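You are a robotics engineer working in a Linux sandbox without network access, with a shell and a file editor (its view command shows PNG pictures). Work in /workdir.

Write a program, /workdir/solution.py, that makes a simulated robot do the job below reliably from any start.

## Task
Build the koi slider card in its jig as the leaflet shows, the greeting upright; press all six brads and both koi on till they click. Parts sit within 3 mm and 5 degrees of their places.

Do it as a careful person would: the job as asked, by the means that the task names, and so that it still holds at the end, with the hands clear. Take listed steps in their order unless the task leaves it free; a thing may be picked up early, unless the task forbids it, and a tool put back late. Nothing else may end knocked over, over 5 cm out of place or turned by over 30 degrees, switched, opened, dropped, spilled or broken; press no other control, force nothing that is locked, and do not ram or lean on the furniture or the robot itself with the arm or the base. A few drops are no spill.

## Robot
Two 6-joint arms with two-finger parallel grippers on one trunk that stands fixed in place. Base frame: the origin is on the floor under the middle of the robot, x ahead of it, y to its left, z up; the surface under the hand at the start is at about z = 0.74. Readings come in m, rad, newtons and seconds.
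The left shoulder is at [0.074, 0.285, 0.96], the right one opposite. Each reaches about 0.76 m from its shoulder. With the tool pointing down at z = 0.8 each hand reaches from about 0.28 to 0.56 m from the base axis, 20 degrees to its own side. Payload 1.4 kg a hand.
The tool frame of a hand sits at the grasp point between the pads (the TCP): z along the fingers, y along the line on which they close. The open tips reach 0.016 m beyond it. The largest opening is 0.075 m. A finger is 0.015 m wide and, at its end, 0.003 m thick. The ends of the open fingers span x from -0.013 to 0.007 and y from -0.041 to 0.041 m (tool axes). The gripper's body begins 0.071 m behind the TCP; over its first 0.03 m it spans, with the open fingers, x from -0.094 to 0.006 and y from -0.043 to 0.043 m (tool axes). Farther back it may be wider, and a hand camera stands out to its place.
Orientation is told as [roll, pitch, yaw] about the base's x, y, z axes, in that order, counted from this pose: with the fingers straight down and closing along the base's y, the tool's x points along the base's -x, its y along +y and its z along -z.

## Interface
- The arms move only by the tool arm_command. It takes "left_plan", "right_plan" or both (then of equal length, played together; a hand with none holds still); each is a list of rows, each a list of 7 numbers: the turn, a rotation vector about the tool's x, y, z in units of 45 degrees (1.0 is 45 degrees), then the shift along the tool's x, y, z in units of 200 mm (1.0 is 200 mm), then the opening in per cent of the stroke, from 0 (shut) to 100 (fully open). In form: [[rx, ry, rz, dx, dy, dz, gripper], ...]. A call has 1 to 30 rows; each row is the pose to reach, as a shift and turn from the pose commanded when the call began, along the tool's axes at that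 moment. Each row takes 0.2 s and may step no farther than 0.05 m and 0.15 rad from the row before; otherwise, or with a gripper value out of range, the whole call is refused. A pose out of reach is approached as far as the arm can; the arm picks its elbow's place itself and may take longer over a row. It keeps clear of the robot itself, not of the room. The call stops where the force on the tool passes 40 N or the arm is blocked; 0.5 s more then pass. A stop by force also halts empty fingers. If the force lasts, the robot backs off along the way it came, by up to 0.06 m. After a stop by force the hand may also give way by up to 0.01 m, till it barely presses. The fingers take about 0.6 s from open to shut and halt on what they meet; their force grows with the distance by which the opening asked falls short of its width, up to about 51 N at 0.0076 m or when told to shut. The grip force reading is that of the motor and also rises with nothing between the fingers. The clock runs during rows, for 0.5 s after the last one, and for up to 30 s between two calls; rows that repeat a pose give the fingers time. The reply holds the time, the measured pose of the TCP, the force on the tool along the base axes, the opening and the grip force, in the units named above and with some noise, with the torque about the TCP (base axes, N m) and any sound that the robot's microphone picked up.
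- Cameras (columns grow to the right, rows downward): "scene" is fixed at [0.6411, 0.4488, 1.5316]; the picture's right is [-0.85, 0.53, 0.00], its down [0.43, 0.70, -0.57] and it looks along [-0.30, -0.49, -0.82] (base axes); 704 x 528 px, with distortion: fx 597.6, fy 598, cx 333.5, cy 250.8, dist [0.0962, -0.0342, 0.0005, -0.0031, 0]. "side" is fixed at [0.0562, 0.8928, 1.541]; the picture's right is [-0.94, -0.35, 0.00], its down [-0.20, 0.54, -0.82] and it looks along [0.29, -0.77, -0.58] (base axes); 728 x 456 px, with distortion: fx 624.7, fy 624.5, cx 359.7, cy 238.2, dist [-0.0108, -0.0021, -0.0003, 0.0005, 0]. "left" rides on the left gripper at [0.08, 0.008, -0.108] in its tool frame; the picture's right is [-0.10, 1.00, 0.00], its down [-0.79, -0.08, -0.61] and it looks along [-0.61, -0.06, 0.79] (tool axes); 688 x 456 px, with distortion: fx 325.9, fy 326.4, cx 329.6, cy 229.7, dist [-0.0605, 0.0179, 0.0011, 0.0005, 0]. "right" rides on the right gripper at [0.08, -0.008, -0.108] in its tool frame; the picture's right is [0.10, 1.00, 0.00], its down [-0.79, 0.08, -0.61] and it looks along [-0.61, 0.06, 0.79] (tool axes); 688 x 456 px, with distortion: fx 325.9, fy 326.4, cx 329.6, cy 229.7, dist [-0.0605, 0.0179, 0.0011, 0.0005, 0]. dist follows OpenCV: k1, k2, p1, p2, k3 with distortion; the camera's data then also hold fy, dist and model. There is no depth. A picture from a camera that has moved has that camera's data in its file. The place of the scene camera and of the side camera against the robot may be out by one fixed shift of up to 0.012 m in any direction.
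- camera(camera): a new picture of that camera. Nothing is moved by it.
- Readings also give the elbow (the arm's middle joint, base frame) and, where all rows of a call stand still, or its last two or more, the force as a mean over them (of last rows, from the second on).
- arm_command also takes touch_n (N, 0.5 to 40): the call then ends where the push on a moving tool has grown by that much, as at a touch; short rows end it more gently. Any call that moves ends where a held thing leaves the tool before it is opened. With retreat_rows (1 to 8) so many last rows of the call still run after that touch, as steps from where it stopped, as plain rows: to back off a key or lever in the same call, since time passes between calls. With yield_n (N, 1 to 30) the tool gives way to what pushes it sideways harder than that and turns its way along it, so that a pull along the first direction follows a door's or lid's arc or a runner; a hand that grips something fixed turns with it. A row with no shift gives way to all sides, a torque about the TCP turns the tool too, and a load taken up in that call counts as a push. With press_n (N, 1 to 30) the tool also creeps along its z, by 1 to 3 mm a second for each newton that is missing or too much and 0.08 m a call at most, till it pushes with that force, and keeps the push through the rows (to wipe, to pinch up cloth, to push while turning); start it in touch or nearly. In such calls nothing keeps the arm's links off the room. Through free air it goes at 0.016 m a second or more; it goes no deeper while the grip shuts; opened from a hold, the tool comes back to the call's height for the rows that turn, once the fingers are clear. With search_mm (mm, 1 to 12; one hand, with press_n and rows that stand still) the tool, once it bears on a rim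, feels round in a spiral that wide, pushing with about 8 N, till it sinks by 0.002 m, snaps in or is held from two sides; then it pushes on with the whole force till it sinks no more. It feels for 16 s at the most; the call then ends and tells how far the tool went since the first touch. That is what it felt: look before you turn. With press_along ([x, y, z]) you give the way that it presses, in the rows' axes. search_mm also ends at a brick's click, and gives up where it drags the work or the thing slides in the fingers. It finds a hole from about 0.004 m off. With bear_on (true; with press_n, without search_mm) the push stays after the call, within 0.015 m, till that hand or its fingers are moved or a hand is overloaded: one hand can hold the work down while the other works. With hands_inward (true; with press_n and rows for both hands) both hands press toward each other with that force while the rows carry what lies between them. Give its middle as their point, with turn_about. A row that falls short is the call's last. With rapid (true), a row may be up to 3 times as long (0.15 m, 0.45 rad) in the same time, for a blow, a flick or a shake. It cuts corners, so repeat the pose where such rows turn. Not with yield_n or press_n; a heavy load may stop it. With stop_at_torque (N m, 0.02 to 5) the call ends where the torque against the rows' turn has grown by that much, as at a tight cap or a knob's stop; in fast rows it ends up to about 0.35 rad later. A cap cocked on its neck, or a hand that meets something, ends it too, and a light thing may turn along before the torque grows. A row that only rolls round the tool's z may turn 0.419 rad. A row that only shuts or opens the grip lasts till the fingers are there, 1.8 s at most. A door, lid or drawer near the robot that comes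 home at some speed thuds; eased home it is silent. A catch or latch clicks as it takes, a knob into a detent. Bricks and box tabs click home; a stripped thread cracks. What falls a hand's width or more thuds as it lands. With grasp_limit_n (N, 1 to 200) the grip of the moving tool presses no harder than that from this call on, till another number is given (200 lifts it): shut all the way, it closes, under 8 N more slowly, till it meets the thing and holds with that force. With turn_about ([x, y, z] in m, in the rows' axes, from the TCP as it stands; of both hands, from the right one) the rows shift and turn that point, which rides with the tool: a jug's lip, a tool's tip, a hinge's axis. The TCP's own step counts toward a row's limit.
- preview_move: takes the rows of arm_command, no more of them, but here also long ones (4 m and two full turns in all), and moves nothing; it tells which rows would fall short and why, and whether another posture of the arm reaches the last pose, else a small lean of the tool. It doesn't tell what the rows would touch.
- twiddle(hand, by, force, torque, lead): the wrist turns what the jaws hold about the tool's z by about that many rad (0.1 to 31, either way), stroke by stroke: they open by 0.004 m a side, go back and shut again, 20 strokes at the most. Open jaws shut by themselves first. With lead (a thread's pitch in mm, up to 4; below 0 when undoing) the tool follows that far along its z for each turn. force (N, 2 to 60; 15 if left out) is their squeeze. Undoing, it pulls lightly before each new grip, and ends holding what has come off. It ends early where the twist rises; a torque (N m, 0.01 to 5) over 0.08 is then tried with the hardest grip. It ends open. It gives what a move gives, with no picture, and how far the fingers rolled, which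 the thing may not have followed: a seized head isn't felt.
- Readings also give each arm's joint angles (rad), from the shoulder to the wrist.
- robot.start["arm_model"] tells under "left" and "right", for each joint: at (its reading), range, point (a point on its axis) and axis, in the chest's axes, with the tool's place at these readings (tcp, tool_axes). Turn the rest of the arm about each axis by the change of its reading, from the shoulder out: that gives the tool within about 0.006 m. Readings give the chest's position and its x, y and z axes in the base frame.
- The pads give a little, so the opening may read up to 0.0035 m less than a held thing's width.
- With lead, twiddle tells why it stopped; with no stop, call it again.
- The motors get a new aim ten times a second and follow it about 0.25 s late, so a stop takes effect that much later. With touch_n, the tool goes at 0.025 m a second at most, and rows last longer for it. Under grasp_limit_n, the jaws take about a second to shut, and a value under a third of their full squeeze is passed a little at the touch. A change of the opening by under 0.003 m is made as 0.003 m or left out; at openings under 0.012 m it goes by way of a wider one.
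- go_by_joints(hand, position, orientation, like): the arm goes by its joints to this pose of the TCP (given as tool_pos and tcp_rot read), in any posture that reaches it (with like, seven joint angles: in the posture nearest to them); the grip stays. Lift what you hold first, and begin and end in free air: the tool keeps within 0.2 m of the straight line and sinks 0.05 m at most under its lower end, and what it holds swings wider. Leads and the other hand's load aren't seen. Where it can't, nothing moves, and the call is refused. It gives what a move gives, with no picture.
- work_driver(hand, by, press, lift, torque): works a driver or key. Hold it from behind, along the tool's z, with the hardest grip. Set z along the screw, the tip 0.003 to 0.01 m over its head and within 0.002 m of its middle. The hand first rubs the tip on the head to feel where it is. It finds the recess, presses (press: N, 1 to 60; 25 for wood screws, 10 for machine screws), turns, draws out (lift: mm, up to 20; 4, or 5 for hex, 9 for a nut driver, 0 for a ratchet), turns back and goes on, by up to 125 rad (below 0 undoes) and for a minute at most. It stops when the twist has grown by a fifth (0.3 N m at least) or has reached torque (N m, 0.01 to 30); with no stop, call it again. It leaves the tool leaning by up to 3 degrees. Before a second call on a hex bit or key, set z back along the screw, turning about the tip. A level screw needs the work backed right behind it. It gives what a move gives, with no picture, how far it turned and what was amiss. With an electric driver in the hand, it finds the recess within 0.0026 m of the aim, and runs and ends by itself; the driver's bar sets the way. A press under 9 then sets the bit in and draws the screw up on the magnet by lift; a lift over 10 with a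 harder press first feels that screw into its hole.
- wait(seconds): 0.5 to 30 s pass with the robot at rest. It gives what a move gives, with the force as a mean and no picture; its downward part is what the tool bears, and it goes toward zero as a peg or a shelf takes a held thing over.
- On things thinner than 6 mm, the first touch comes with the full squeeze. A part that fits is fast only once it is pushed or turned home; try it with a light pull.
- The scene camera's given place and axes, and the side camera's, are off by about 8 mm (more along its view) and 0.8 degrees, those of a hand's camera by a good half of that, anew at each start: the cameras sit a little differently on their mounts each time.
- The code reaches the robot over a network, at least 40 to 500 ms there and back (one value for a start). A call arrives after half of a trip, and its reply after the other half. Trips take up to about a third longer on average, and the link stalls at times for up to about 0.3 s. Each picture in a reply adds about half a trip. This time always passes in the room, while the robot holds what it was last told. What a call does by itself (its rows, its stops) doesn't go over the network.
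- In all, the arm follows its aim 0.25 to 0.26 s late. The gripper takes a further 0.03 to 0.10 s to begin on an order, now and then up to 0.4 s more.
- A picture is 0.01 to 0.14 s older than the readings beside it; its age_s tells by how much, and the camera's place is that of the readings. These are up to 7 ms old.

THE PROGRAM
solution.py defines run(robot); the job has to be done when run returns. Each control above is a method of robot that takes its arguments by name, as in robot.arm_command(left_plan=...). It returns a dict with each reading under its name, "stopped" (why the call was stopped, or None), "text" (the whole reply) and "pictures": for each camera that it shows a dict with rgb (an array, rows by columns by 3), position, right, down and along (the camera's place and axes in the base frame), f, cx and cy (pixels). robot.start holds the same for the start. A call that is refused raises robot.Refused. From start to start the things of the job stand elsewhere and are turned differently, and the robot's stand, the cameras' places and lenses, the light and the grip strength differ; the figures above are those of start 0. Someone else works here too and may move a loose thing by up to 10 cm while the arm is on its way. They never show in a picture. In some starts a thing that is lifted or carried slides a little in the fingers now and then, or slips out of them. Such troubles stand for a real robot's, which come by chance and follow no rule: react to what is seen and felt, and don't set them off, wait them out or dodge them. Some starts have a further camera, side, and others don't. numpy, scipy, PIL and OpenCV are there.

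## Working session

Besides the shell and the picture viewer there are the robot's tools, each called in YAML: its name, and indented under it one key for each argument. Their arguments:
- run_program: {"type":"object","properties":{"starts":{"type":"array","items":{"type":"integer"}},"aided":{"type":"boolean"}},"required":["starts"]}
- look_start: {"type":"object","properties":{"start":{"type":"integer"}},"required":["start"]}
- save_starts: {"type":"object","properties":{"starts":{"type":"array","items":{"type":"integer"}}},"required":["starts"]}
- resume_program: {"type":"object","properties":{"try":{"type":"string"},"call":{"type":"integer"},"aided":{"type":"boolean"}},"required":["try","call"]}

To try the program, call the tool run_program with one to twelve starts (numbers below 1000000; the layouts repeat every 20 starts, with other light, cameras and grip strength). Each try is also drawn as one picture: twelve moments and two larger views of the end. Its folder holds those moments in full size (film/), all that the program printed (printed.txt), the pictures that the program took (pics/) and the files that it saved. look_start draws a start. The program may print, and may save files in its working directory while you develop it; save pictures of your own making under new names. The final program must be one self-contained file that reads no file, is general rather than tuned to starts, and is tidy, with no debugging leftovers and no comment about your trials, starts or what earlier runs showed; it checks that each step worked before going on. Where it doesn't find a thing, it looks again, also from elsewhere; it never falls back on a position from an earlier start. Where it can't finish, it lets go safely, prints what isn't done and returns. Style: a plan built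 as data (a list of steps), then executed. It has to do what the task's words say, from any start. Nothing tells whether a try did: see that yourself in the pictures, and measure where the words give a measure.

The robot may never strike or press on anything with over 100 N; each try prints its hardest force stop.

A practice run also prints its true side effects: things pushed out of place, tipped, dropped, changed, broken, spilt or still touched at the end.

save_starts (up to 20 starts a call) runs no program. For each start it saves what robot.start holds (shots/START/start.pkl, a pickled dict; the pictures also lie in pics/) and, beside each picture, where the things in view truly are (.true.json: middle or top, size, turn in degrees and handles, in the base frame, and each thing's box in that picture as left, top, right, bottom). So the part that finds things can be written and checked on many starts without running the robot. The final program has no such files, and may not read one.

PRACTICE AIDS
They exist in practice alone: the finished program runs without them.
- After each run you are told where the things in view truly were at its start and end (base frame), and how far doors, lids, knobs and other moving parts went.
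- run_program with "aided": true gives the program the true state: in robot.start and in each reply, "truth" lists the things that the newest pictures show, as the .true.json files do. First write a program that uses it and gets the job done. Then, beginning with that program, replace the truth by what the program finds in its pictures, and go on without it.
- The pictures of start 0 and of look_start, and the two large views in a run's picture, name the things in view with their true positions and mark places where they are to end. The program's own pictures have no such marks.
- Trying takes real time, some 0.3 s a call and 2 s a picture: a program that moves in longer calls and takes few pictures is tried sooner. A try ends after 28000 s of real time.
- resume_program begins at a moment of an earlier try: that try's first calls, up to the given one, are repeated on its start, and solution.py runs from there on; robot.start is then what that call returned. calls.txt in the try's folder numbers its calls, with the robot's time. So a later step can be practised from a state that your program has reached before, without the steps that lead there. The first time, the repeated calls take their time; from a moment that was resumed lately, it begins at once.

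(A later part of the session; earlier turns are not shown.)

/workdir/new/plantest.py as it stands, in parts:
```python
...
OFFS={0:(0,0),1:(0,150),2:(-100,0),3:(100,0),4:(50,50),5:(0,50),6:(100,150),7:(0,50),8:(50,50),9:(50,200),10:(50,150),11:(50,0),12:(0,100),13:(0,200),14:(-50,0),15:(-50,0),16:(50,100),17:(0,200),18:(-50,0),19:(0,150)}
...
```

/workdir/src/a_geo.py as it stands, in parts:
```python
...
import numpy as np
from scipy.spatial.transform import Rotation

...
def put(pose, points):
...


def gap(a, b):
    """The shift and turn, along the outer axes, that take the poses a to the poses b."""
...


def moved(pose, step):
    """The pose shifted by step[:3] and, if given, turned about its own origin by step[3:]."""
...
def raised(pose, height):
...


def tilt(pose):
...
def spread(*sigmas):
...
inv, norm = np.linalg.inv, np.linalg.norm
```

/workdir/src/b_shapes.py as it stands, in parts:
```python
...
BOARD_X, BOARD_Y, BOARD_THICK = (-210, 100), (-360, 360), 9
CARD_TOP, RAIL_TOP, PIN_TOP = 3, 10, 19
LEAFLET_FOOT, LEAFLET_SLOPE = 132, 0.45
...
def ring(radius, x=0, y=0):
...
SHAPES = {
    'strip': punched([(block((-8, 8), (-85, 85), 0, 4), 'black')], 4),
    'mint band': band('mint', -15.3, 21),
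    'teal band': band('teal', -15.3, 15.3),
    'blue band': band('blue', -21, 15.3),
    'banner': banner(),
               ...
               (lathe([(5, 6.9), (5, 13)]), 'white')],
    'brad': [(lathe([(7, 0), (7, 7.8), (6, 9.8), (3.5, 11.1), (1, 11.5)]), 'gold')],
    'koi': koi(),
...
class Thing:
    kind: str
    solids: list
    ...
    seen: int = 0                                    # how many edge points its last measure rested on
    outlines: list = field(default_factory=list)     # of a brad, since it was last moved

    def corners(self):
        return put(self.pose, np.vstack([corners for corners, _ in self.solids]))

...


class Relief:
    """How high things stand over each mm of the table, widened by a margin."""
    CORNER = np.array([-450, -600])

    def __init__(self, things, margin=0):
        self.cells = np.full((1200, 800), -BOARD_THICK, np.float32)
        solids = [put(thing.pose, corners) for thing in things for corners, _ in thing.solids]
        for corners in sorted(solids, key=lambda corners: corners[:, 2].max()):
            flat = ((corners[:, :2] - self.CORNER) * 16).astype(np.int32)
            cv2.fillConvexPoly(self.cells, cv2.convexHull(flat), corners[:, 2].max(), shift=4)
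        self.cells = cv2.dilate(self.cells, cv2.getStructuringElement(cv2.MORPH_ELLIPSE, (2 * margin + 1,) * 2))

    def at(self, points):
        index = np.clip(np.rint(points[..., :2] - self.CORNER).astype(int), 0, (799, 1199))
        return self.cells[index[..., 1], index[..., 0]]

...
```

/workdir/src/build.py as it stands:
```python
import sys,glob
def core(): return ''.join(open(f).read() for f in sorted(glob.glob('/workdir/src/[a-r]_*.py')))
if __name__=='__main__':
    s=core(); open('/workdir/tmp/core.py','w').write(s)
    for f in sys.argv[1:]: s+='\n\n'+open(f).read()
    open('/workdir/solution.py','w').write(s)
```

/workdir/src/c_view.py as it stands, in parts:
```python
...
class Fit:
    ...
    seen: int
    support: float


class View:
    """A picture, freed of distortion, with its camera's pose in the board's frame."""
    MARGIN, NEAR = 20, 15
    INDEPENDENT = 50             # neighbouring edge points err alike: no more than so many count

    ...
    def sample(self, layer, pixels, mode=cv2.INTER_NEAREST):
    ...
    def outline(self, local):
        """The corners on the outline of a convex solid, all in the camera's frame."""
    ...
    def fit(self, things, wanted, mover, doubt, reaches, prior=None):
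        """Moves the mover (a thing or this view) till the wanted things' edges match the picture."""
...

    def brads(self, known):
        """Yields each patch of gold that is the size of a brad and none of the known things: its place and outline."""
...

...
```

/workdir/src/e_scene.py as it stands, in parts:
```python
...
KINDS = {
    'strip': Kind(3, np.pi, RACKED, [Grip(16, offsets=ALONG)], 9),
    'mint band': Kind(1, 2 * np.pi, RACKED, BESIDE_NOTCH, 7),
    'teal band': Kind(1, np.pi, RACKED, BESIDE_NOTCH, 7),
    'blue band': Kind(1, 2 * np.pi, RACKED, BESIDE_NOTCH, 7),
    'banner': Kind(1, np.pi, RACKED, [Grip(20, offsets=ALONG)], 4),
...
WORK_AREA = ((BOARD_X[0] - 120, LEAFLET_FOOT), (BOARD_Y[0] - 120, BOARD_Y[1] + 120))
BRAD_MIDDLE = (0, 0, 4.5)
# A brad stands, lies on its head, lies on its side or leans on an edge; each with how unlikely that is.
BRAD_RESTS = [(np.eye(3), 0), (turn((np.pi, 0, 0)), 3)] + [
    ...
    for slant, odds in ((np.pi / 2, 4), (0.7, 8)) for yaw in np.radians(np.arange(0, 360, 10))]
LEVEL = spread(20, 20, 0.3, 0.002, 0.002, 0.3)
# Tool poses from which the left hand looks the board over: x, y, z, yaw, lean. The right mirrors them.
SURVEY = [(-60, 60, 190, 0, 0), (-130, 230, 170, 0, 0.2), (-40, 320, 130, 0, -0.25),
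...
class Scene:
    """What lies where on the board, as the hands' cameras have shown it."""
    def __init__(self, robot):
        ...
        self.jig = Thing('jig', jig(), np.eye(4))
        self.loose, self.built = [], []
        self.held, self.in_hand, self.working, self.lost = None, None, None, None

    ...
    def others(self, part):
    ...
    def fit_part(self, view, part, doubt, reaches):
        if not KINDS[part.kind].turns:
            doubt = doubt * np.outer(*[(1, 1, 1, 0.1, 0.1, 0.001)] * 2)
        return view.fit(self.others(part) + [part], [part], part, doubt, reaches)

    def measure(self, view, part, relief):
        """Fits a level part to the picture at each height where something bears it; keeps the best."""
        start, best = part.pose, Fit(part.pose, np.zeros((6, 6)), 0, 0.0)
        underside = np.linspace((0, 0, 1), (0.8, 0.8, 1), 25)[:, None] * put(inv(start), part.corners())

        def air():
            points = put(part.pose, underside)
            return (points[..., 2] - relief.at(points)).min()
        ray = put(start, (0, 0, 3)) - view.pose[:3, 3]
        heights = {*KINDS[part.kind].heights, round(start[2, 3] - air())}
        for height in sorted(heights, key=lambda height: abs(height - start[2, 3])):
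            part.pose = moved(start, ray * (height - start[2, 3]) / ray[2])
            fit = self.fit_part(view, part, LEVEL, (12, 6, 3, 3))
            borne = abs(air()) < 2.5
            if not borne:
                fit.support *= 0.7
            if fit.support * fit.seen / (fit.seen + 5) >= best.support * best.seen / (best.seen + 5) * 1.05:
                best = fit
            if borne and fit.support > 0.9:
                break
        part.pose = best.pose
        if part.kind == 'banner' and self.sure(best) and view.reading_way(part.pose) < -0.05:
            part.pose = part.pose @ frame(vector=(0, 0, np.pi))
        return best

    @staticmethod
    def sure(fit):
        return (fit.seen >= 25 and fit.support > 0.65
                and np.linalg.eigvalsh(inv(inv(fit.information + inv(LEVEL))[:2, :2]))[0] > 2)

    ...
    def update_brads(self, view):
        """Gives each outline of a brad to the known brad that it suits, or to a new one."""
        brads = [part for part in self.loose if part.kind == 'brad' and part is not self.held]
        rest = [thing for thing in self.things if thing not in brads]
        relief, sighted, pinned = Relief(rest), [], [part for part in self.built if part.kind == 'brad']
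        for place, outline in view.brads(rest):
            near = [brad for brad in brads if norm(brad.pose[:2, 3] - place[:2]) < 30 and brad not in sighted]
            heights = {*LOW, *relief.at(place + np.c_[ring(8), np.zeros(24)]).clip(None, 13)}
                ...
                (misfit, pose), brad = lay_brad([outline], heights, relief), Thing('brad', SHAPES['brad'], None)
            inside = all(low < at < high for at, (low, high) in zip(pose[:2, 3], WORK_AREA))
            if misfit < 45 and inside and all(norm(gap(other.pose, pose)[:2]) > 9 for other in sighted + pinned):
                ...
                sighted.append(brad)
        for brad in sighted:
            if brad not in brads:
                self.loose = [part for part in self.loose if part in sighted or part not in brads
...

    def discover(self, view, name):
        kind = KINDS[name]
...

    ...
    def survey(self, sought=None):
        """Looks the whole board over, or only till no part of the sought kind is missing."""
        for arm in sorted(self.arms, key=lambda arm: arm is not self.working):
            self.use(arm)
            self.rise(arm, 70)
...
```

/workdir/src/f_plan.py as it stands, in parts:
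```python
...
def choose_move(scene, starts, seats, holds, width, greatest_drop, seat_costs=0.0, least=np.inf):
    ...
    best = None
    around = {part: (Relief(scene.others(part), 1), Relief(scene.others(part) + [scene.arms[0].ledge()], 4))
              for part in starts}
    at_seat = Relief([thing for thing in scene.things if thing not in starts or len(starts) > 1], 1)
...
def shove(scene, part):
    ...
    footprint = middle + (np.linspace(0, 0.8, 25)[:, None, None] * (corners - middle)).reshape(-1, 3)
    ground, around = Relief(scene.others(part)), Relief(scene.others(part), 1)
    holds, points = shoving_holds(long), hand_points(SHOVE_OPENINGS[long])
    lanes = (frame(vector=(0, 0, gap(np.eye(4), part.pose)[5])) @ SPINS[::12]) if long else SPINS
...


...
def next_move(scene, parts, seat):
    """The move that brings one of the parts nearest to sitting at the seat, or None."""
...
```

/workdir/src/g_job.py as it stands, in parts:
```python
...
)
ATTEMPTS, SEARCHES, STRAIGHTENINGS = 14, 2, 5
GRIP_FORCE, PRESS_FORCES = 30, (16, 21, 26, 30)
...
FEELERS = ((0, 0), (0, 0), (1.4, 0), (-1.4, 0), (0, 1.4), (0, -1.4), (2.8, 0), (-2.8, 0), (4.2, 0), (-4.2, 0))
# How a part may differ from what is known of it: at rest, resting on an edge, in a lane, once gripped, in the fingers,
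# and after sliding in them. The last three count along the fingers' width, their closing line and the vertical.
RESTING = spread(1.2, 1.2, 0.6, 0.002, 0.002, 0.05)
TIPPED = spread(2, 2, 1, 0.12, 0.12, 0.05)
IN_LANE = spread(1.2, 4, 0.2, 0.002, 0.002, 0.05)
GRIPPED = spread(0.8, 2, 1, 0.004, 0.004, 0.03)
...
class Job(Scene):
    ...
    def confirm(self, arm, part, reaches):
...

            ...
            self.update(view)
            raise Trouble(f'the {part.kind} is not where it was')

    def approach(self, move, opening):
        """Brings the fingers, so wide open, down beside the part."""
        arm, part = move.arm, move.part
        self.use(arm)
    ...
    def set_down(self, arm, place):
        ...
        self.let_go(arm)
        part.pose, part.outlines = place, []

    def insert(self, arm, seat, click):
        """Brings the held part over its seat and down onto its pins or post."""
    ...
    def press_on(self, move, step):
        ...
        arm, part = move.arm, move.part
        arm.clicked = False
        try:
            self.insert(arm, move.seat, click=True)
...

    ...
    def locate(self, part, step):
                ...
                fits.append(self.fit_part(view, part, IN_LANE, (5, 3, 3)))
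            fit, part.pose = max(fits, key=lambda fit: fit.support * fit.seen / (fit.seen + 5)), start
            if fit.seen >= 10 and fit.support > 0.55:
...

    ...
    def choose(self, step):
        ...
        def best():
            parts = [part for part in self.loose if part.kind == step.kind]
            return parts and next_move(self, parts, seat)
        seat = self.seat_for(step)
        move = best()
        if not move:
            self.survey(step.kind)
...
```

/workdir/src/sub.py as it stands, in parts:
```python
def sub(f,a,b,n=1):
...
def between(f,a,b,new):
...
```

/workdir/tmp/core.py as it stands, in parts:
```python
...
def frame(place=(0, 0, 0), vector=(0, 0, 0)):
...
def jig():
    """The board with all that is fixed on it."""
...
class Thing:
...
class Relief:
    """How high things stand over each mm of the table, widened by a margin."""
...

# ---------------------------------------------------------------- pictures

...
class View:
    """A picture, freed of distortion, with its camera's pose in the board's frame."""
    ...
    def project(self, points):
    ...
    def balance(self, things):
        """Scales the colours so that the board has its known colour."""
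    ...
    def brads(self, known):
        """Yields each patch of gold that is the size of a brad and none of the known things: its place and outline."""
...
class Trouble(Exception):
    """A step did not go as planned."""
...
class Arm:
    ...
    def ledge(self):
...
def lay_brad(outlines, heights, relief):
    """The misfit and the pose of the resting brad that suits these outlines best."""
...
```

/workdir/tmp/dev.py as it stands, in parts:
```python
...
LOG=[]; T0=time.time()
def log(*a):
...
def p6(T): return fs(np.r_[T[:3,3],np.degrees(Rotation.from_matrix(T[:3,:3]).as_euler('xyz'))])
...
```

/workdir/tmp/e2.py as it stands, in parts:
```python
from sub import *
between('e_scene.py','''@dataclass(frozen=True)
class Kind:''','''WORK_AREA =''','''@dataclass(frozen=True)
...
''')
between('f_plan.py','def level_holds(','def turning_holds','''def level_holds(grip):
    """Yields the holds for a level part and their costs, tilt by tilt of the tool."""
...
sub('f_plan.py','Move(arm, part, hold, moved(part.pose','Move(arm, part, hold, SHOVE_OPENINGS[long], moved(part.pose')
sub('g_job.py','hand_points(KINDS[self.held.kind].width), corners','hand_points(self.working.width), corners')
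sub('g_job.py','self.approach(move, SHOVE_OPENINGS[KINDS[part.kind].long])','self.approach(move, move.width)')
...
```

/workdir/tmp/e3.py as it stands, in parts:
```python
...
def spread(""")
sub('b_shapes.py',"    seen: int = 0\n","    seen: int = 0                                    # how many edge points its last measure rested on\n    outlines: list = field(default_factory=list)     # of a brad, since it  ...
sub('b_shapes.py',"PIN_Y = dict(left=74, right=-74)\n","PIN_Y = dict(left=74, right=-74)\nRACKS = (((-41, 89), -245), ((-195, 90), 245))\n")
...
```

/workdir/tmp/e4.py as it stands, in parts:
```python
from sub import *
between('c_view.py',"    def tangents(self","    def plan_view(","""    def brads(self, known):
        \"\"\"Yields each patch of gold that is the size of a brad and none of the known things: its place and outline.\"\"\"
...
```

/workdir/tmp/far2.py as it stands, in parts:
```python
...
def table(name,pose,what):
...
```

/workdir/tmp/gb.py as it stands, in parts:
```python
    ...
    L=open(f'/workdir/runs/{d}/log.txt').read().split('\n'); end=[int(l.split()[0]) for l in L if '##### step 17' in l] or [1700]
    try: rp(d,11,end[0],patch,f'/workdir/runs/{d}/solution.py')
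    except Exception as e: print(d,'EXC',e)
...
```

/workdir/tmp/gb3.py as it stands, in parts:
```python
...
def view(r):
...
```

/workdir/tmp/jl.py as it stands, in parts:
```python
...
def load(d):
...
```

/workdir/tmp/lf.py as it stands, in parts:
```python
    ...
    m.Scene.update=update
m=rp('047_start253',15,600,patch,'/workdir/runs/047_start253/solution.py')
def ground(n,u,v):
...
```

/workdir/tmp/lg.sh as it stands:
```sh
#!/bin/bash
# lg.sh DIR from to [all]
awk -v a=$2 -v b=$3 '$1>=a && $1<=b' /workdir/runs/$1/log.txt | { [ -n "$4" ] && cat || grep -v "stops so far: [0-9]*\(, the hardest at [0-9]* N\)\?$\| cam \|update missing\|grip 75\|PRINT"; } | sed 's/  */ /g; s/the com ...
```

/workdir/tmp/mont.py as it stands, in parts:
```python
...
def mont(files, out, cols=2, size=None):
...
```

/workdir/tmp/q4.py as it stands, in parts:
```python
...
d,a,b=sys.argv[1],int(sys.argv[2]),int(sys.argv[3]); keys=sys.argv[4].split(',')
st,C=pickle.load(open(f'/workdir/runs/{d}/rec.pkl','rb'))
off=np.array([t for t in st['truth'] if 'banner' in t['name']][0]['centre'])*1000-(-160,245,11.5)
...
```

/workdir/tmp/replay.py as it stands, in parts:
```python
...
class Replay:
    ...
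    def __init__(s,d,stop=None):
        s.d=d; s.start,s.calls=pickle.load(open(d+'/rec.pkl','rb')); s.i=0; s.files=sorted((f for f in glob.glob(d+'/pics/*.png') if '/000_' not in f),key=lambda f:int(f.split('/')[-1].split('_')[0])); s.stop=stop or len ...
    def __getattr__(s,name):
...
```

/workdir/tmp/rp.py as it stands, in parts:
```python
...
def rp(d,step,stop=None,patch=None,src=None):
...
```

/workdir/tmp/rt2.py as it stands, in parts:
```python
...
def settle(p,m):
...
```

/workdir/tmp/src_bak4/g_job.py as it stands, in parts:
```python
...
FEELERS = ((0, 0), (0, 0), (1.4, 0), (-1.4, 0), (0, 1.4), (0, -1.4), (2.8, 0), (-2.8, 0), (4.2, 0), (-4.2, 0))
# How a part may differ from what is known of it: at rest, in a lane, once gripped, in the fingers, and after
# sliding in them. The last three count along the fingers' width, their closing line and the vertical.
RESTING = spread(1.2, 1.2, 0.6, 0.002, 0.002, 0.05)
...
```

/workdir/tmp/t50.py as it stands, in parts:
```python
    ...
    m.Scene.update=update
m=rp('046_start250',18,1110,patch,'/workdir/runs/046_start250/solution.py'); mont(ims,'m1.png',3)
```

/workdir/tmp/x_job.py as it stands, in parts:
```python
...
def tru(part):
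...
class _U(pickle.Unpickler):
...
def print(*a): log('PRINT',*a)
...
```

View /workdir/tmp/m1.png

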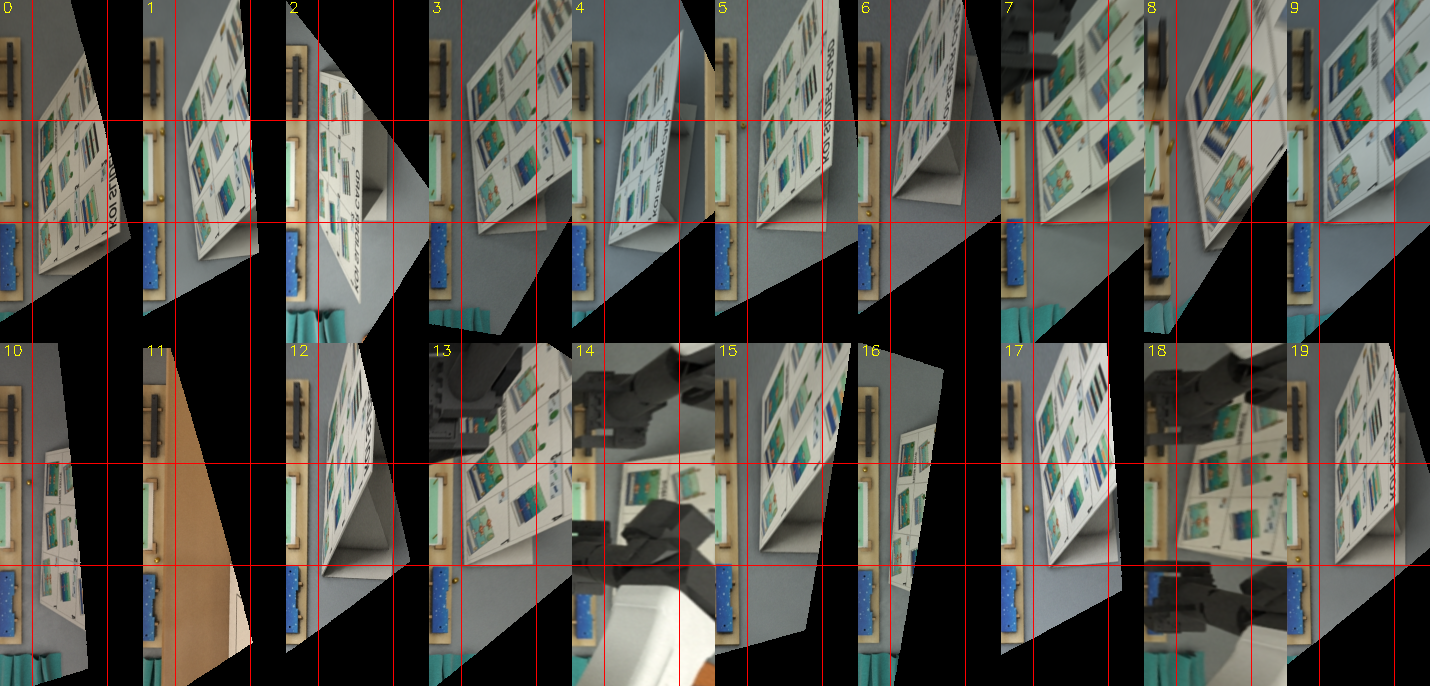

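```bash
cd /workdir/tmp; cat > fb.py <<'EOF'
import pickle,glob,sys,numpy as np,cv2
from core import *
from plantest import OFFS
from mont import mont
ims=[]
for d in sys.argv[2:]:
    d='/workdir/runs/'+d; st,C=pickle.load(open(d+'/rec.pkl','rb')); k=int(d.split('start')[1])%20
    files=sorted((f for f in glob.glob(d+'/pics/*.png') if '/000_' not in f),key=lambda f:int(f.split('/')[-1].split('_')[0]))
    P=[(i+1,v) for i,(n,kw,r) in enumerate(C) for v in r.get('pictures',{}).values()]; files=files[-len(P):]
    c=np.array([487+OFFS[k][0],-55+OFFS[k][1],749.]); J=[Thing('jig',jig(),np.eye(4))]; R=Relief(J); n=0; tot=0
    for (i,p),f in zip(P,files):
        if i>45 and i%3: continue
        v=View(dict(p,rgb=cv2.imread(f)[...,::-1].copy())); v.pose=frame(-c)@v.pose; v.balance(J); tot+=1
        for place,o in v.brads(J):
            if 145<place[0]<240 and abs(place[1])<480:
                mis,pose=lay_brad([o],{-9},R)
                if mis<45:
                    n+=1; u=v.project(place).astype(int); im=cv2.copyMakeBorder(v.image.clip(0,255).astype(np.uint8)[...,::-1],50,50,50,50,0)[u[1]:u[1]+100,u[0]:u[0]+100].copy()
                    cv2.putText(im,'%s %d m%.0f'%(d[-3:],i,mis),(2,10),0,0.35,(0,0,255),1); ims.append(im)
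    print(d[-3:],n,tot,flush=True)
if ims: mont(ims[:60],sys.argv[1],12)
EOF
(OMP_NUM_THREADS=1 timeout 500 python3 fb.py m1.png $(cd ../runs; ls -d 047_*) > g1.txt 2>&1 & OMP_NUM_THREADS=1 timeout 500 python3 fb.py m2.png $(cd ../runs; ls -d 046_*) > g2.txt 2>&1; wait); cat g1.txt g2.txt | tr '\n' ';'; python3 mont.py m3.png 1 m1.png m2.png
```

```text
252 0 77;253 6 65;254 0 70;255 0 70;256 2 73;257 0 66;258 0 63;259 0 68;263 2 82;266 7 137;269 4 74;270 0 60;240 0 70;241 2 78;242 2 71;243 2 103;244 0 78;245 0 75;246 0 91;247 2 68;248 0 68;249 4 74;250 1 99;251 0 64;
```

View /workdir/tmp/m3.png

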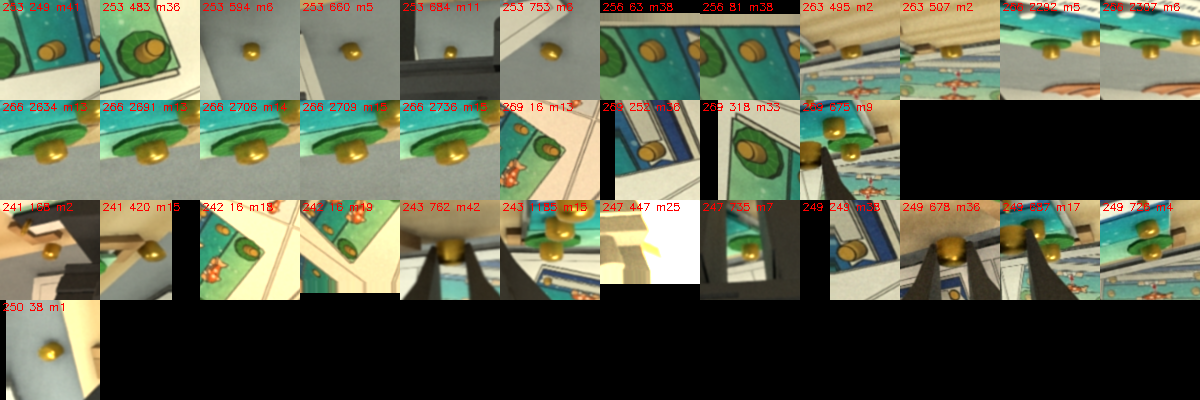

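```bash
cd /workdir/src; cat > /tmp/e1.py <<'EOF'
from sub import *
# leaflet bay
between('b_shapes.py','class Relief:','        solids = [put','''class Relief:
    """How high things stand over each mm of the table, widened by a margin.

    The leaflet's ends are not known, but a part that lies beyond its foot shows a narrow bay of free table.
    """
    CORNER = np.array([-450, -600])

    def __init__(self, things, margin=0, part=None):
        self.cells, self.feet = np.full((1200, 800), -BOARD_THICK, np.float32), np.full(1200, LEAFLET_FOOT)
        if part:
            x, y, _ = part.corners().T
            bay = abs(np.arange(1200) + self.CORNER[1] - y.mean()) < np.ptp(y) / 2 + 28
            self.feet[bay] = max(LEAFLET_FOOT, x.max() + 10)
''')
between('b_shapes.py','    def at(self, points):',None,'''    def index(self, points):
        index = np.clip(np.rint(points[..., :2] - self.CORNER).astype(int), 0, (799, 1199))
        return index[..., 1], index[..., 0]

    def at(self, points):
        return self.cells[self.index(points)]

    def room(self, poses, points):
        """How far these points clear everything at each pose, the leaning leaflet included."""
        points = np.einsum('nij,kj->nki', poses[:, :3, :3], points) + poses[:, None, :3, 3]
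        rows, columns = self.index(points)
        leaflet = (points[..., 0] - self.feet[rows]) / LEAFLET_SLOPE - BOARD_THICK
        return (points[..., 2] - np.maximum(self.cells[rows, columns], leaflet)).min(1)
''')
sub('f_plan.py','''    around = {part: (Relief(scene.others(part), 1), Relief(scene.others(part) + [scene.arms[0].ledge()], 4))
''','''    ledge = scene.arms[0].ledge()
    around = {part: (Relief(scene.others(part), 1, part), Relief(scene.others(part) + [ledge], 4, part))
''')
sub('f_plan.py',"Relief(scene.others(part)), Relief(scene.others(part), 1)\n    holds","Relief(scene.others(part)), Relief(scene.others(part), 1, part)\n    holds")
sub('b_shapes.py','''    outlines: list = field(default_factory=list)     # of a brad, since it was last moved
''','''    outlines: list = field(default_factory=list)     # of a brad, since it was last moved
    doubts: int = 0                                  # signs that a brad, which looks upright, is on its head
''')
# glimpsed brads
sub('e_scene.py',"        self.loose, self.built = [], []\n","        self.loose, self.built, self.glimpsed = [], [], []\n")
sub('e_scene.py','''        """Gives each outline of a brad to the known brad that it suits, or to a new one."""
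        brads = [part for part in self.loose if part.kind == 'brad' and part is not self.held]
''','''        """Gives each outline of a brad to the known brad that it suits, or to a new one.

        One beyond the leaflet's foot may be a drawing: it counts only once three pictures agree on it.
        """
        brads = [part for part in self.loose + self.glimpsed if part.kind == 'brad' and part is not self.held]
''')
sub('e_scene.py',"zip(pose[:2, 3], WORK_AREA))","zip(pose[:2, 3], BRAD_AREA))")
between('e_scene.py',"        for brad in sighted:\n            if brad not in brads:","    def discover",'''        for brad in [brad for brad in sighted if brad not in self.loose]:
            self.glimpsed = [other for other in self.glimpsed if other is not brad]
            if brad.pose[0, 3] > LEAFLET_FOOT and len(brad.outlines) < 3:
                self.glimpsed.append(brad)
            else:
                self.loose = [part for part in self.loose if part in sighted or part not in brads
                              or norm(gap(part.pose, brad.pose)[:2]) > 11] + [brad]

''')
sub('e_scene.py','''BRAD_MIDDLE = (0, 0, 4.5)
''','''BRAD_AREA = ((WORK_AREA[0][0], LEAFLET_FOOT + 100), WORK_AREA[1])
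BRAD_MIDDLE, OVERTURN = (0, 0, 4.5), frame((0, 0, BRAD_TOP), (np.pi, 0, 0))
''')
sub('e_scene.py','''        for arm in sorted(self.arms, key=lambda arm: arm is not self.working):
''','''        self.glimpsed = []
        for arm in sorted(self.arms, key=lambda arm: arm is not self.working):
''')
sub('b_shapes.py',"CARD_TOP, RAIL_TOP, PIN_TOP = 3, 10, 19","CARD_TOP, RAIL_TOP, PIN_TOP, BRAD_TOP = 3, 10, 19, 11.5")
sub('b_shapes.py',"(1, 11.5)]","(1, BRAD_TOP)]")
# hole
sub('c_view.py','''    def brads(self, known):''','''    def shows_hole(self, pose):
        """Whether the top of a brad that seems to stand is an even face round a dark hole."""
        middles = np.array(list(itertools.product(np.arange(-3, 3.1, 0.5), repeat=2)))[:, None]

        def light(*radii):
            points = put(pose, np.insert(middles + np.vstack([ring(radius) for radius in radii]), 2, BRAD_TOP, 2))
            logs = np.log(self.sample(self.image, self.project(points), cv2.INTER_LINEAR).mean(2) + 8)
            return np.median(logs, 1), abs(logs - np.median(logs, 1, keepdims=True)).mean(1)
        face, uneven = light(4.4, 5.4)
        return (face - np.minimum(light(1.3)[0], light(2.3)[0]) - 5 * uneven).max() > 0.3

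    def brads(self, known):''')
sub('g_job.py','''            raise Trouble(f'the {part.kind} is not where it was')
''','''            raise Trouble(f'the {part.kind} is not where it was')
        if part.kind == 'brad' and tilt(part.pose) < 0.2 and fit.seen >= 40 and view.shows_hole(part.pose):
            part.doubts += 2
            raise Trouble('the brad is on its head')
''')
sub('g_job.py','''        arm.clicked = False
        try:''','''        arm.clicked, part.doubts = False, part.doubts + 1
        try:''')
sub('g_job.py','''            parts = [part for part in self.loose if part.kind == step.kind]
            return parts and''','''            parts = [part for part in self.loose if part.kind == step.kind]
            for part in parts:
                if part.kind == 'brad' and part.doubts > 1 and tilt(part.pose) < 0.2:
                    part.pose = part.pose @ OVERTURN
            return parts and''')
sub('g_job.py','''        part.pose, part.outlines = place, []
''','''        part.pose, part.outlines, part.doubts = place, [], part.doubts * (tilt(place) < 0.2 or tilt(place) > 2.9)
''')
sub('g_job.py',"ATTEMPTS, SEARCHES, STRAIGHTENINGS = 14, 2, 5","ATTEMPTS, SEARCHES, STRAIGHTENINGS = 18, 2, 5")
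EOF
PYTHONPATH=. python3 /tmp/e1.py; python3 build.py ../tmp/dev.py ../tmp/x_job.py; cat a_geo.py | sed -n 20,61p; cd ../tmp; cat > t53.py <<'EOF'
from rp import *
import numpy as np,time
def patch(m):
    u=m._U.load
    def load(s):
        S,O=u(s); S.glimpsed=[]; return S,O
    m._U.load=load
m=rp('047_start253',15,599,patch); print('\n'.join(l for l in m.LOG if '===' in l or 'PRINT' in l)); print([(t.kind,m.p6(t.pose),len(t.outlines)) for t in m.S.loose+m.S.glimpsed])
b=max((t for t in m.S.loose if t.kind=='brad'),key=lambda t:t.pose[0,3])
for x,y in ((179,182),(150,182),(200,182),(150,-100),(170,0)):
    b.pose=m.frame((x,y,-9)); m.next_move(m.S,[b],m.frame((-44,-74,13))); print(m.LOG[-1])
EOF
OMP_NUM_THREADS=1 python3 t53.py
```

```text
def frame(place=(0, 0, 0), vector=(0, 0, 0)):
    pose = np.eye(4)
    pose[:3, :3], pose[:3, 3] = turn(vector), place
    return pose


def put(pose, points):
    return np.asarray(points, float) @ pose[:3, :3].T + pose[:3, 3]


def gap(a, b):
    """The shift and turn, along the outer axes, that take the poses a to the poses b."""
    between = b[..., :3, :3] @ np.swapaxes(a[..., :3, :3], -1, -2)
    vector = Rotation.from_matrix(between.reshape(-1, 3, 3)).as_rotvec()
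    return np.concatenate([b[..., :3, 3] - a[..., :3, 3], vector.reshape(between.shape[:-1])], -1)


def moved(pose, step):
    """The pose shifted by step[:3] and, if given, turned about its own origin by step[3:]."""
    new = pose.copy()
    new[:3, 3] += step[:3]
    if len(step) == 6:
        new[:3, :3] = turn(step[3:]) @ pose[:3, :3]
    return new


def raised(pose, height):
    return moved(pose, (0, 0, height))


def tilt(pose):
    return np.arccos(np.clip(pose[2, 2], -1, 1))


def spread(*sigmas):
    return np.diag(np.square(np.hstack(sigmas)))


inv, norm = np.linalg.inv, np.linalg.norm

586 === brad left at [113.6 184.3 -9 0 0 0] SEAT cost 0.73 grip [107.5 184.3 11.2 0 -30 0] seat [-44 74 13 0 0 -15] release [-49.8 75.6 33.2 0 -30 -15] 2.4s
590 PRINT press brad on the near left pin: the brad is not where it was
599 === brad left at [-220.9 -107.6 -9 0 0 0] SET DOWN cost 0.36 grip [-224.6 -107.6 10.4 0 5 0] seat [-105 -35 0 0 0 -30] release [-108.2 -33.1 19.4 0 5 -30] 13.2s
[('brad', '[-220.9 -107.6 -9 0 0 0]', 5), ('koi', '[-89.9 -290.5 8 0 0 0.3]', 0), ('koi', '[-89.8 -190.5 8 0 0 0.2]', 0), ('brad', '[180.4 181.6 -9 0 0 0]', 4)]
600 === brad left at [179 182 -9 0 0 0] SET DOWN cost 1.97 grip [172.2 181.4 11.7 -7.1 -44.8 20] seat [-105 -35 0 0 0 -45] release [-110.2 -30.6 20.7 -7.1 -44.8 -25] 29.0s
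600 === brad left at [150 182 -9 0 0 0] SEAT cost 0.67 grip [144.8 179 11.2 0 -30 30] seat [-44 -74 13 0 0 -60] release [-49.2 -71 33.2 0 -30 -30] 1.4s
600 === no move brad
600 === brad left at [150 -100 -9 0 0 0] SEAT cost 1.07 grip [142.9 -95.9 10.7 0 -40 -30] seat [-44 -74 13 0 0 0] release [-51.1 -69.9 32.7 0 -40 -30] 1.9s
600 === brad left at [170 0 -9 0 0 0] SET DOWN cost 2.00 grip [164.3 0.3 12.2 18.1 -33.6 -55.3] seat [-105 -35 0 0 0 15] release [-110.6 -36.2 21.2 18.1 -33.6 -40.3] 28.3s
```

```bash
cd /workdir/src; cat > /tmp/e1.py <<'EOF'
from sub import *
sub('g_job.py',"part.doubts * (tilt(place) < 0.2 or tilt(place) > 2.9)","part.doubts * (abs(place[2, 2]) > 0.98)")
EOF
PYTHONPATH=. python3 /tmp/e1.py; python3 build.py ../tmp/dev.py ../tmp/x_job.py; cd ../tmp; cat > t66.py <<'EOF'
from rp import *
import numpy as np,time,sys
def patch(m):
    u=m._U.load
    def load(s):
        S,O=u(s); S.glimpsed=[]; return S,O
    m._U.load=load
for d,st,stop in eval(sys.argv[1]):
    m=rp(d,st,stop,patch); print(d,m.REC.n); print('\n'.join(l[:150] for l in m.LOG[-12:] if '===' in l or 'PRINT' in l))
EOF
(OMP_NUM_THREADS=1 timeout 560 python3 t66.py "[('047_start266',16,1200),('047_start254',11,830)]" > g1.txt 2>&1 & OMP_NUM_THREADS=1 timeout 560 python3 t66.py "[('047_start270',11,780),('047_start256',11,800)]" > g2.txt 2>&1; wait); cat g1.txt g2.txt; ./lg.sh 047_start256 335 400 | cut -c1-140 | head -30
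```

```text
solution.py:1816: UserWarning: Gimbal lock detected. Setting third angle to zero since it is not possible to uniquely determine all angles.
  return parts and next_move(self, parts, seat)
diverged at 1064 camera arm_command
047_start266 1064
1057 === brad left at [-175.9 70.1 0 0 0 0] SEAT cost 0.63 grip [-181.7 71.6 20.2 0 -30 -15] seat [-44 -74 13 0 0 -15] release [-49.2 -71 33.2 0 -30 -
1059 PRINT press brad on the near right pin: the brad is on its head
1062 === brad left at [-175 69.8 11.7 -180 0 0] SET DOWN cost 5.17 grip [-181.8 63 18.7 0 40 -135] seat [-175 35 7 90 45 90] release [-182 35 16.6 0 -
047_start254 831
821 === koi right at [-90.5 -291.7 8 0 0 0.1] SEAT cost 0.18 grip [-92.3 -288.7 28.6 0 -10 0.1] seat [21.7 0.2 10.5 0 0 0] release [19.9 3.2 31.1 0 -1
047_start270 781

047_start256 801
795 === koi right at [-89.9 -290.8 8 0 0 0.5] SEAT cost 1.07 grip [-98.2 -287.8 28.5 0 -40 0.5] seat [21.1 -0.7 10.5 0 0 0] release [12.8 2.3 31 0 -40
336 lower left -0.1 calls 3 miss [-0.3 0.1 0.1 -2 -1.7 2.1] lag 3.1 Fz 0.6
337 fit blue band seen 131 sup 0.95 [-54.7 225.4 10.4 0 0 1.3] mv [0.1 -0.1 0.1 0.2 0 0.4] T [-0.3 -0.4 -0.4] y-89 t0
342 lower left -0.5 calls 5 miss [-1.5 0.2 0.5 0.2 4.4 -0.8] lag 3.1 Fz 0.8
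343 grip 0 width 41.2 force 27.8
344 fit blue band seen 112 sup 0.90 [-52.8 225.4 10.7 0.1 0 1.2] mv [1.9 0 -0.7 1.5 0 -3] T [-0.2 -0.4 0.3] y-89 t0
347 >> stopped in row 6 (left hand): the held thing left the tool; 
348 grip 26.0 width 26.4 force 0.1
356 === blue band left at [-26.8 96 19 0 0 0.5] SEAT cost 1.04 grip [-27.1 141 34 0 0 -89.5] seat [-44 0 7 0 0 0] release [-44 45 22 0 0 -90
358 fit blue band seen 112 sup 0.37 [-26.9 96.6 19.1 0 0 0.7] mv [-0.1 0.6 0.1 -0.3 0 3.4] T [-2.1 0.4 -5.1] y-88 t16
358 fit blue band seen 118 sup 0.45 [-27 96.7 19 -0.6 2.2 0.6] mv [-0.3 0.7 0 -10.8 37.8 2] T [-2 0.3 -5] y-88 t16
380 === blue band left at [-28.9 100.5 10 0 0 1.9] SEAT cost 1.19 grip [-30.9 160.4 25 0 0 -88.1] seat [-44 0 7 0 0 0] release [-44 60 22 0 
382 fit blue band seen 128 sup 0.45 [-28.9 99.4 10.1 0 0 0.9] mv [0 -1.1 0.1 0 0 -17.8] T [-0.1 -2.4 3.9] y-88 t16
382 fit blue band seen 127 sup 0.64 [-28.6 97.4 10.3 -3.9 4.4 1.5] mv [0.3 -3 0.3 -70 75 -5.3] T [-0.5 -0.5 3.7] y-88 t16
```

```bash
cd /workdir/runs; for d in 037* 039* 041* 043* 046* 047*; do n=$(grep -c "PRINT.*\(held thing l\|slipped out\)" $d/log.txt); [ $n -gt 0 ] && echo "$d $(grep "PRINT.*\(held thing l\|slipped out\)" $d/log.txt | sed 's/ *\([0-9]*\) PRINT \(lay\|press\) \([a-z ]*\) \(on\|in\) the.*/\1:\3/' | tr '\n' ',') | later: $(grep -c 'PRINT' $d/log.txt) $(grep -m1 'not done' $d/log.txt | cut -c1-60)"; done; ls -d 037* 039* 041* 043* 046* 047* | wc -l; cd ../tmp; ./lg.sh 047_start256 383 450 | grep "===\|fit\|grip" | cut -c1-140 | head -12
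```

```text
037_start121 824:brad, | later: 2 
037_start132 283:teal band, | later: 1 
039_start150 258:mint band, | later: 15 
041_start166 541:blue band, | later: 26 636 PRINT not done: lay blue band on the near strip
041_start183 1497:koi, | later: 24 1774 PRINT not done: press koi on the far slider
043_start206 380:blue band, | later: 6 
046_start243 1060:koi, | later: 5 
046_start246 894:brad, | later: 5 
046_start251 276:teal band,280:teal band, | later: 4 
047_start256 347:blue band, | later: 3 
047_start257 275:teal band, | later: 1 
047_start258 239:mint band, | later: 1 
047_start266 891:brad, | later: 17 2767 PRINT not done: press brad on the near right pin
54
403 === blue band left at [-28.8 100.6 10 0 0 1.9] SEAT cost 1.35 grip [-32 143.7 23.8 6.1 9.9 -87] seat [-44 0 7 0 0 0] release [-45.7 43.2
405 fit blue band seen 126 sup 0.48 [-28.6 98.8 10 0 0 1.2] mv [0.2 -1.8 0.1 -0.1 0 -13.6] T [-0.4 -1.8 3.9] y-88 t16
405 fit blue band seen 118 sup 0.79 [-28.6 97.7 10 -5.2 3 1.4] mv [0.2 -2.9 0 -91.6 50.4 -6.7] T [-0.5 -0.8 4] y-88 t16
410 fit blue band seen 98 sup 0.69 [-28.6 97.2 10.1 -5.2 3 1.4] mv [-0.1 -0.4 0.1 0.1 0 -0.8] T [-0.5 -0.4 3.9] y-88 t16
416 grip 0 width 39.6 force 25.7
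417 fit blue band seen 60 sup 0.68 [-29.8 96.8 11.3 -5.2 3.1 1.9] mv [-1.2 -0.4 0.2 0.1 0.2 9.2] T [-0.2 0.1 2.7] y-88 t17
421 fit blue band seen 66 sup 0.67 [-43.9 0.2 53.6 -0.3 0.1 -0.3] mv [-0.2 -0.1 0.1 0.1 0.2 -1.1] T [-0.1 0.8 2.4] y-90 t13
427 fit blue band seen 64 sup 0.59 [-43.4 -0.7 29.4 0 0 0] mv [0 -0.1 0 -0.1 0.2 -0.4] T [0.4 0.7 2.6] y-90 t13
434 grip 45.6 width 45.6 force 0.1
437 fit blue band seen 100 sup 0.82 [-44 -0.3 7.2 0 0 0] mv [0 -0.3 0.2 -0.1 0 -0.1] T [0 0.3 -0.2] y-90 t0
437 === lily pad left at [-160.2 -190.1 10 0 0 0] SEAT cost 0.84 grip [-163.2 -187.8 26.6 0 -20 -38.6] seat [44 74 10 0 0 0] release [41 76.
439 fit lily pad seen 127 sup 0.99 [-160 -189.9 10 0 0 0] mv [0.2 0.2 0 0 0 0] T [0 -0.1 0] y-90 t0
```

```bash
cd /workdir/src; sed -n 1,19p a_geo.py; cat > /tmp/e1.py <<'EOF'
from sub import *
sub('a_geo.py',"from scipy.spatial","from scipy.optimize import linprog\nfrom scipy.spatial")
sub('b_shapes.py','''    def room(self, poses, points):''','''    def settle(self, pose, points):
        """How a level part with these points on its underside would come to rest: its middle as low as can be."""
        lifts = self.at(put(pose, points)) - points[:, 2]
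        height, x, y = linprog((1, 0, 0), -np.insert(points[:, :2], 0, 1, 1), -lifts, bounds=[(None, None)] + [(-0.6, 0.6)] * 2).x
        return raised(pose, height - pose[2, 3]) @ frame(vector=np.arctan((y, -x, 0)))

    def room(self, poses, points):''')
open('b_shapes.py','a').write('''

def underside(solids):
    """Points all over the lower faces of a shape, a little inside its outline."""
    grid = np.array(list(itertools.product(range(-20, 21, 2), range(-88, 89, 2), [0])), float)
    grid[:, 2] = -Relief([Thing('mirrored', solids, np.diag([1.1, 1.1, -1, 1]))]).at(grid * 1.21)
    return grid[grid[:, 2] < BOARD_THICK - 1]


UNDERSIDES = {name: underside(solids) for name, solids in SHAPES.items()}
''')
sub('b_shapes.py',"np.diag([1.1, 1.1, -1, 1]))]).at(grid * 1.21)","np.diag([0.9, 0.9, -1, 1]))]).at(grid)")
between('e_scene.py',"    def measure(self","        part.pose = best.pose\n        if part.kind == 'banner'",'''    def measure(self, view, part, relief):
        """Fits a part to the picture, level at each height where it may lie and as it would settle; keeps the best."""
        start, points = frame(part.pose[:3, 3], (0, 0, np.arctan2(*part.pose[1::-1, 0]))), UNDERSIDES[part.kind]
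        best = Fit(start, np.zeros((6, 6)), 0, 0.0)

        def air(pose):
            return (put(pose, points)[:, 2] - relief.at(put(pose, points))).min()

        def seen_at(pose, height):
            ray = put(pose, (0, 0, 3)) - view.pose[:3, 3]
            return moved(pose, ray * (height - pose[2, 3]) / ray[2])

        def guesses():
            heights = {*KINDS[part.kind].heights, round(start[2, 3] - air(start))}
            for height in sorted(heights, key=lambda height: abs(height - start[2, 3])):
                yield seen_at(start, height), LEVEL
            settled = relief.settle(seen_at(best.pose, relief.settle(best.pose, points)[2, 3]), points)
            if tilt(settled) > 0.04 and best.support > 0.25:
                yield settled, TIPPED
        for part.pose, doubt in guesses():
            fit = self.fit_part(view, part, doubt, (12, 6, 3, 3))
            borne = abs(air(part.pose)) < 2.5
            if not borne:
                fit.support *= 0.7
            if fit.worth >= 1.05 * best.worth:
                best = fit
            if borne and fit.support > 0.9:
                break
''')
sub('c_view.py','''    support: float

''','''    support: float

    @property
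    def worth(self):
        return self.support * self.seen / (self.seen + 5)

''')
sub('g_job.py',"key=lambda fit: fit.support * fit.seen / (fit.seen + 5))","key=lambda fit: fit.worth)")
sub('g_job.py','''TIPPED = spread(2, 2, 1, 0.12, 0.12, 0.05)
''','')
sub('g_job.py','''# How a part may differ from what is known of it: at rest, resting on an edge, in a lane, once gripped, in the fingers,
# and after sliding in them. The last three''','''# How a part may differ from what is known of it: at rest, in a lane, once gripped, in the fingers, and after
# sliding in them. The last three''')
sub('e_scene.py','''LEVEL = spread(20, 20, 0.3, 0.002, 0.002, 0.3)
''','''# How a part may differ from a guess at its pose, if it lies level and if it rests on an edge.
LEVEL, TIPPED = spread(20, 20, 0.3, 0.002, 0.002, 0.3), spread(3, 3, 1, 0.12, 0.12, 0.05)
''')
sub('e_scene.py','''        if not KINDS[part.kind].turns:
            doubt = doubt * np.outer(*[(1, 1, 1, 0.1, 0.1, 0.001)] * 2)
''','''        if not KINDS[part.kind].turns:
            doubt = doubt * np.outer(*[(1, 1, 1, 0.1, 0.1, 0.001)] * 2)
''')
EOF
PYTHONPATH=. python3 /tmp/e1.py; python3 build.py ../tmp/dev.py ../tmp/x_job.py; cd ../tmp; cat > t56.py <<'EOF'
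from rp import *
import numpy as np, core, inspect, textwrap, copy, sys, time
print({k:len(v) for k,v in core.UNDERSIDES.items()})
def go(d,step,stop,kind,guess):
    def patch(m):
        up=m.Scene.update
        def update(s,view):
            S=core.Scene.__new__(core.Scene); S.jig=core.Thing('jig',s.jig.solids,s.jig.pose); cv=lambda L:[core.Thing(t.kind,t.solids,t.pose) for t in L if t.kind!=kind]; S.built=cv(s.built); S.loose=cv(s.loose); S.arms=s.arms
            v=core.View.__new__(core.View); v.__dict__.update(view.__dict__); t=time.time()
            p=core.Thing(kind,core.SHAPES[kind],core.frame(guess[:3],(0,0,guess[3]))); f=S.measure(v,p,core.Relief(S.things))
            print(m.REC.n,f.seen,'%.2f'%f.support,m.p6(p.pose),m.tru(p),'%.1fs'%(time.time()-t),S.sure(f))
            up(s,view)
        m.Scene.update=update
    rp(d,step,stop,patch,f'/workdir/runs/{d}/solution.py')
go('047_start256',7,404,'blue band',(-28,99,10,0.03))
go('046_start250',18,1072,'koi',(-94,-270,8,0.15))
EOF
OMP_NUM_THREADS=1 python3 t56.py
```

```text
"""Builds the koi slider card in its jig.

Lengths are in mm. The board's frame has its origin on the board under the middle of the card,
x away from the robot, y to its left and z up. Poses are 4 x 4 matrices.
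"""
import itertools
from contextlib import suppress
from dataclasses import dataclass, field, replace

import cv2
import numpy as np
from scipy.spatial.transform import Rotation


# ---------------------------------------------------------------- frames

def turn(vector):
    vector = np.asarray(vector, float)
    return Rotation.from_rotvec(vector.reshape(-1, 3)).as_matrix().reshape(vector.shape + (3,))
{'strip': 539, 'mint band': 1497, 'teal band': 1455, 'blue band': 1497, 'banner': 695, 'lily pad': 190, 'slider': 113, 'brad': 37, 'koi': 139}
352 58 0.19 [-17.3 99.5 0 0 0 0.6] TRUE-est [-11.7 -2.5 14] y-88 t16 0.1s False
354 85 0.82 [-28.4 98.8 12.1 -3.7 14.2 1.6] TRUE-est [-1 -1.9 1.9] y-88 t16 0.2s True
356 70 0.79 [-28.6 96 13.1 -5.4 15 0.2] TRUE-est [-0.8 0.9 0.9] y-88 t16 0.2s True
358 119 0.80 [-28.4 97.3 13 -5.5 15.1 0.2] TRUE-est [-0.9 -0.5 1.1] y-88 t16 0.2s True
364 106 0.53 [-28.3 105.9 11.8 -3.7 15.2 2] TRUE-est [-1.1 -9.1 2.2] y-88 t16 0.2s False
366 103 0.95 [-28.4 97.2 13.1 -5 14.9 0.6] TRUE-est [-1 -0.3 1] y-88 t16 0.2s True
368 115 0.97 [-28.6 96.4 13.4 -4.6 15.5 0.3] TRUE-est [-0.8 0.4 0.6] y-88 t16 0.1s True
370 117 0.53 [-24 94.8 10 0 0 3.9] TRUE-est [-5 2.2 4] y-88 t16 0.2s False
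372 122 0.51 [-28.8 100.6 19 0 0 4.8] TRUE-est [-0.2 -3.6 -5] y-88 t16 0.1s False
374 57 0.58 [-22.6 98.8 8.8 -4.2 -8 2.6] TRUE-est [-6.2 -1.9 5.2] y-88 t16 0.1s False
376 0 0.00 [-26.1 92.3 -9 0 0 1.7] TRUE-est [-2.9 4.7 23] y-88 t16 0.0s False
378 79 0.94 [-29.1 97.7 13 -5.4 15.4 0.1] TRUE-est [-0.3 -0.9 1.1] y-88 t16 0.1s True
380 71 0.79 [-28.9 98.2 12.5 -3.6 14.6 0.8] TRUE-est [-0.4 -1.3 1.6] y-88 t16 0.1s True
382 124 0.82 [-28.4 97.5 13.3 -5.5 15.3 0.3] TRUE-est [-1 -0.7 0.8] y-88 t16 0.1s True
387 106 0.64 [-28.2 104.3 11.9 -3.8 14.9 1.9] TRUE-est [-1.2 -7.4 2.1] y-88 t16 0.2s False
389 105 0.90 [-28.5 97.2 12.9 -4.7 14.4 0.9] TRUE-est [-0.9 -0.3 1.2] y-88 t16 0.1s True
391 109 0.97 [-28.6 96.7 13.3 -4.6 14.8 0.4] TRUE-est [-0.8 0.2 0.7] y-88 t16 0.1s True
393 118 0.54 [-23.9 94.7 10 0 0 3.7] TRUE-est [-5.1 2.3 4] y-88 t16 0.1s False
395 121 0.45 [-28.6 100.8 19 0 0 4.9] TRUE-est [-0.4 -3.8 -5] y-88 t16 0.1s False
397 65 0.54 [-24 90.7 10 0 0 3.9] TRUE-est [-5 6.3 4] y-88 t16 0.1s False
399 0 0.00 [-26.1 92.3 -9 0 0 1.7] TRUE-est [-2.9 4.7 23] y-88 t16 0.0s False
401 78 0.95 [-29.1 97.6 13 -5.3 15.4 0.2] TRUE-est [-0.3 -0.8 1.1] y-88 t16 0.1s True
403 70 0.87 [-28.8 97.8 12.9 -4.6 14.6 0.6] TRUE-est [-0.6 -0.9 1.2] y-88 t16 0.2s True
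1037 118 0.37 [-98 -265.2 2 0 0 20.2] TRUE-est [5 -5.6 -1] y-81 t10 0.2s False
1041 119 0.83 [-95.1 -271.7 2 0 0 15.3] TRUE-est [1.8 0.9 -1] y-81 t10 0.2s True
1043 120 0.90 [-93.8 -270.3 2 0 0 9.2] TRUE-est [0.3 -0.6 -1] y-81 t10 0.1s True
1045 120 0.88 [-94.1 -271.4 0.7 -7.9 -0.5 9.7] TRUE-est [0.7 0 0.7] y-81 t10 0.2s True
1053 120 0.93 [-93.8 -271.8 1 -10.5 -2 11.2] TRUE-est [0.7 0.2 0.6] y-81 t10 0.2s True
1057 120 0.85 [-94.6 -270.9 2 0 0 14.8] TRUE-est [1.4 0.1 -1] y-81 t10 0.2s True
1059 120 0.93 [-94.1 -270.6 0 0 0 9.3] TRUE-est [0.6 -0.3 1] y-81 t10 0.1s True
1061 120 0.94 [-94.1 -270.7 2 0 0 9.9] TRUE-est [0.6 -0.2 -1] y-81 t10 0.1s True
1071 120 0.50 [-94.2 -271.6 2 0 0 7.7] TRUE-est [0.6 0.7 -1] y-81 t10 0.1s False
```

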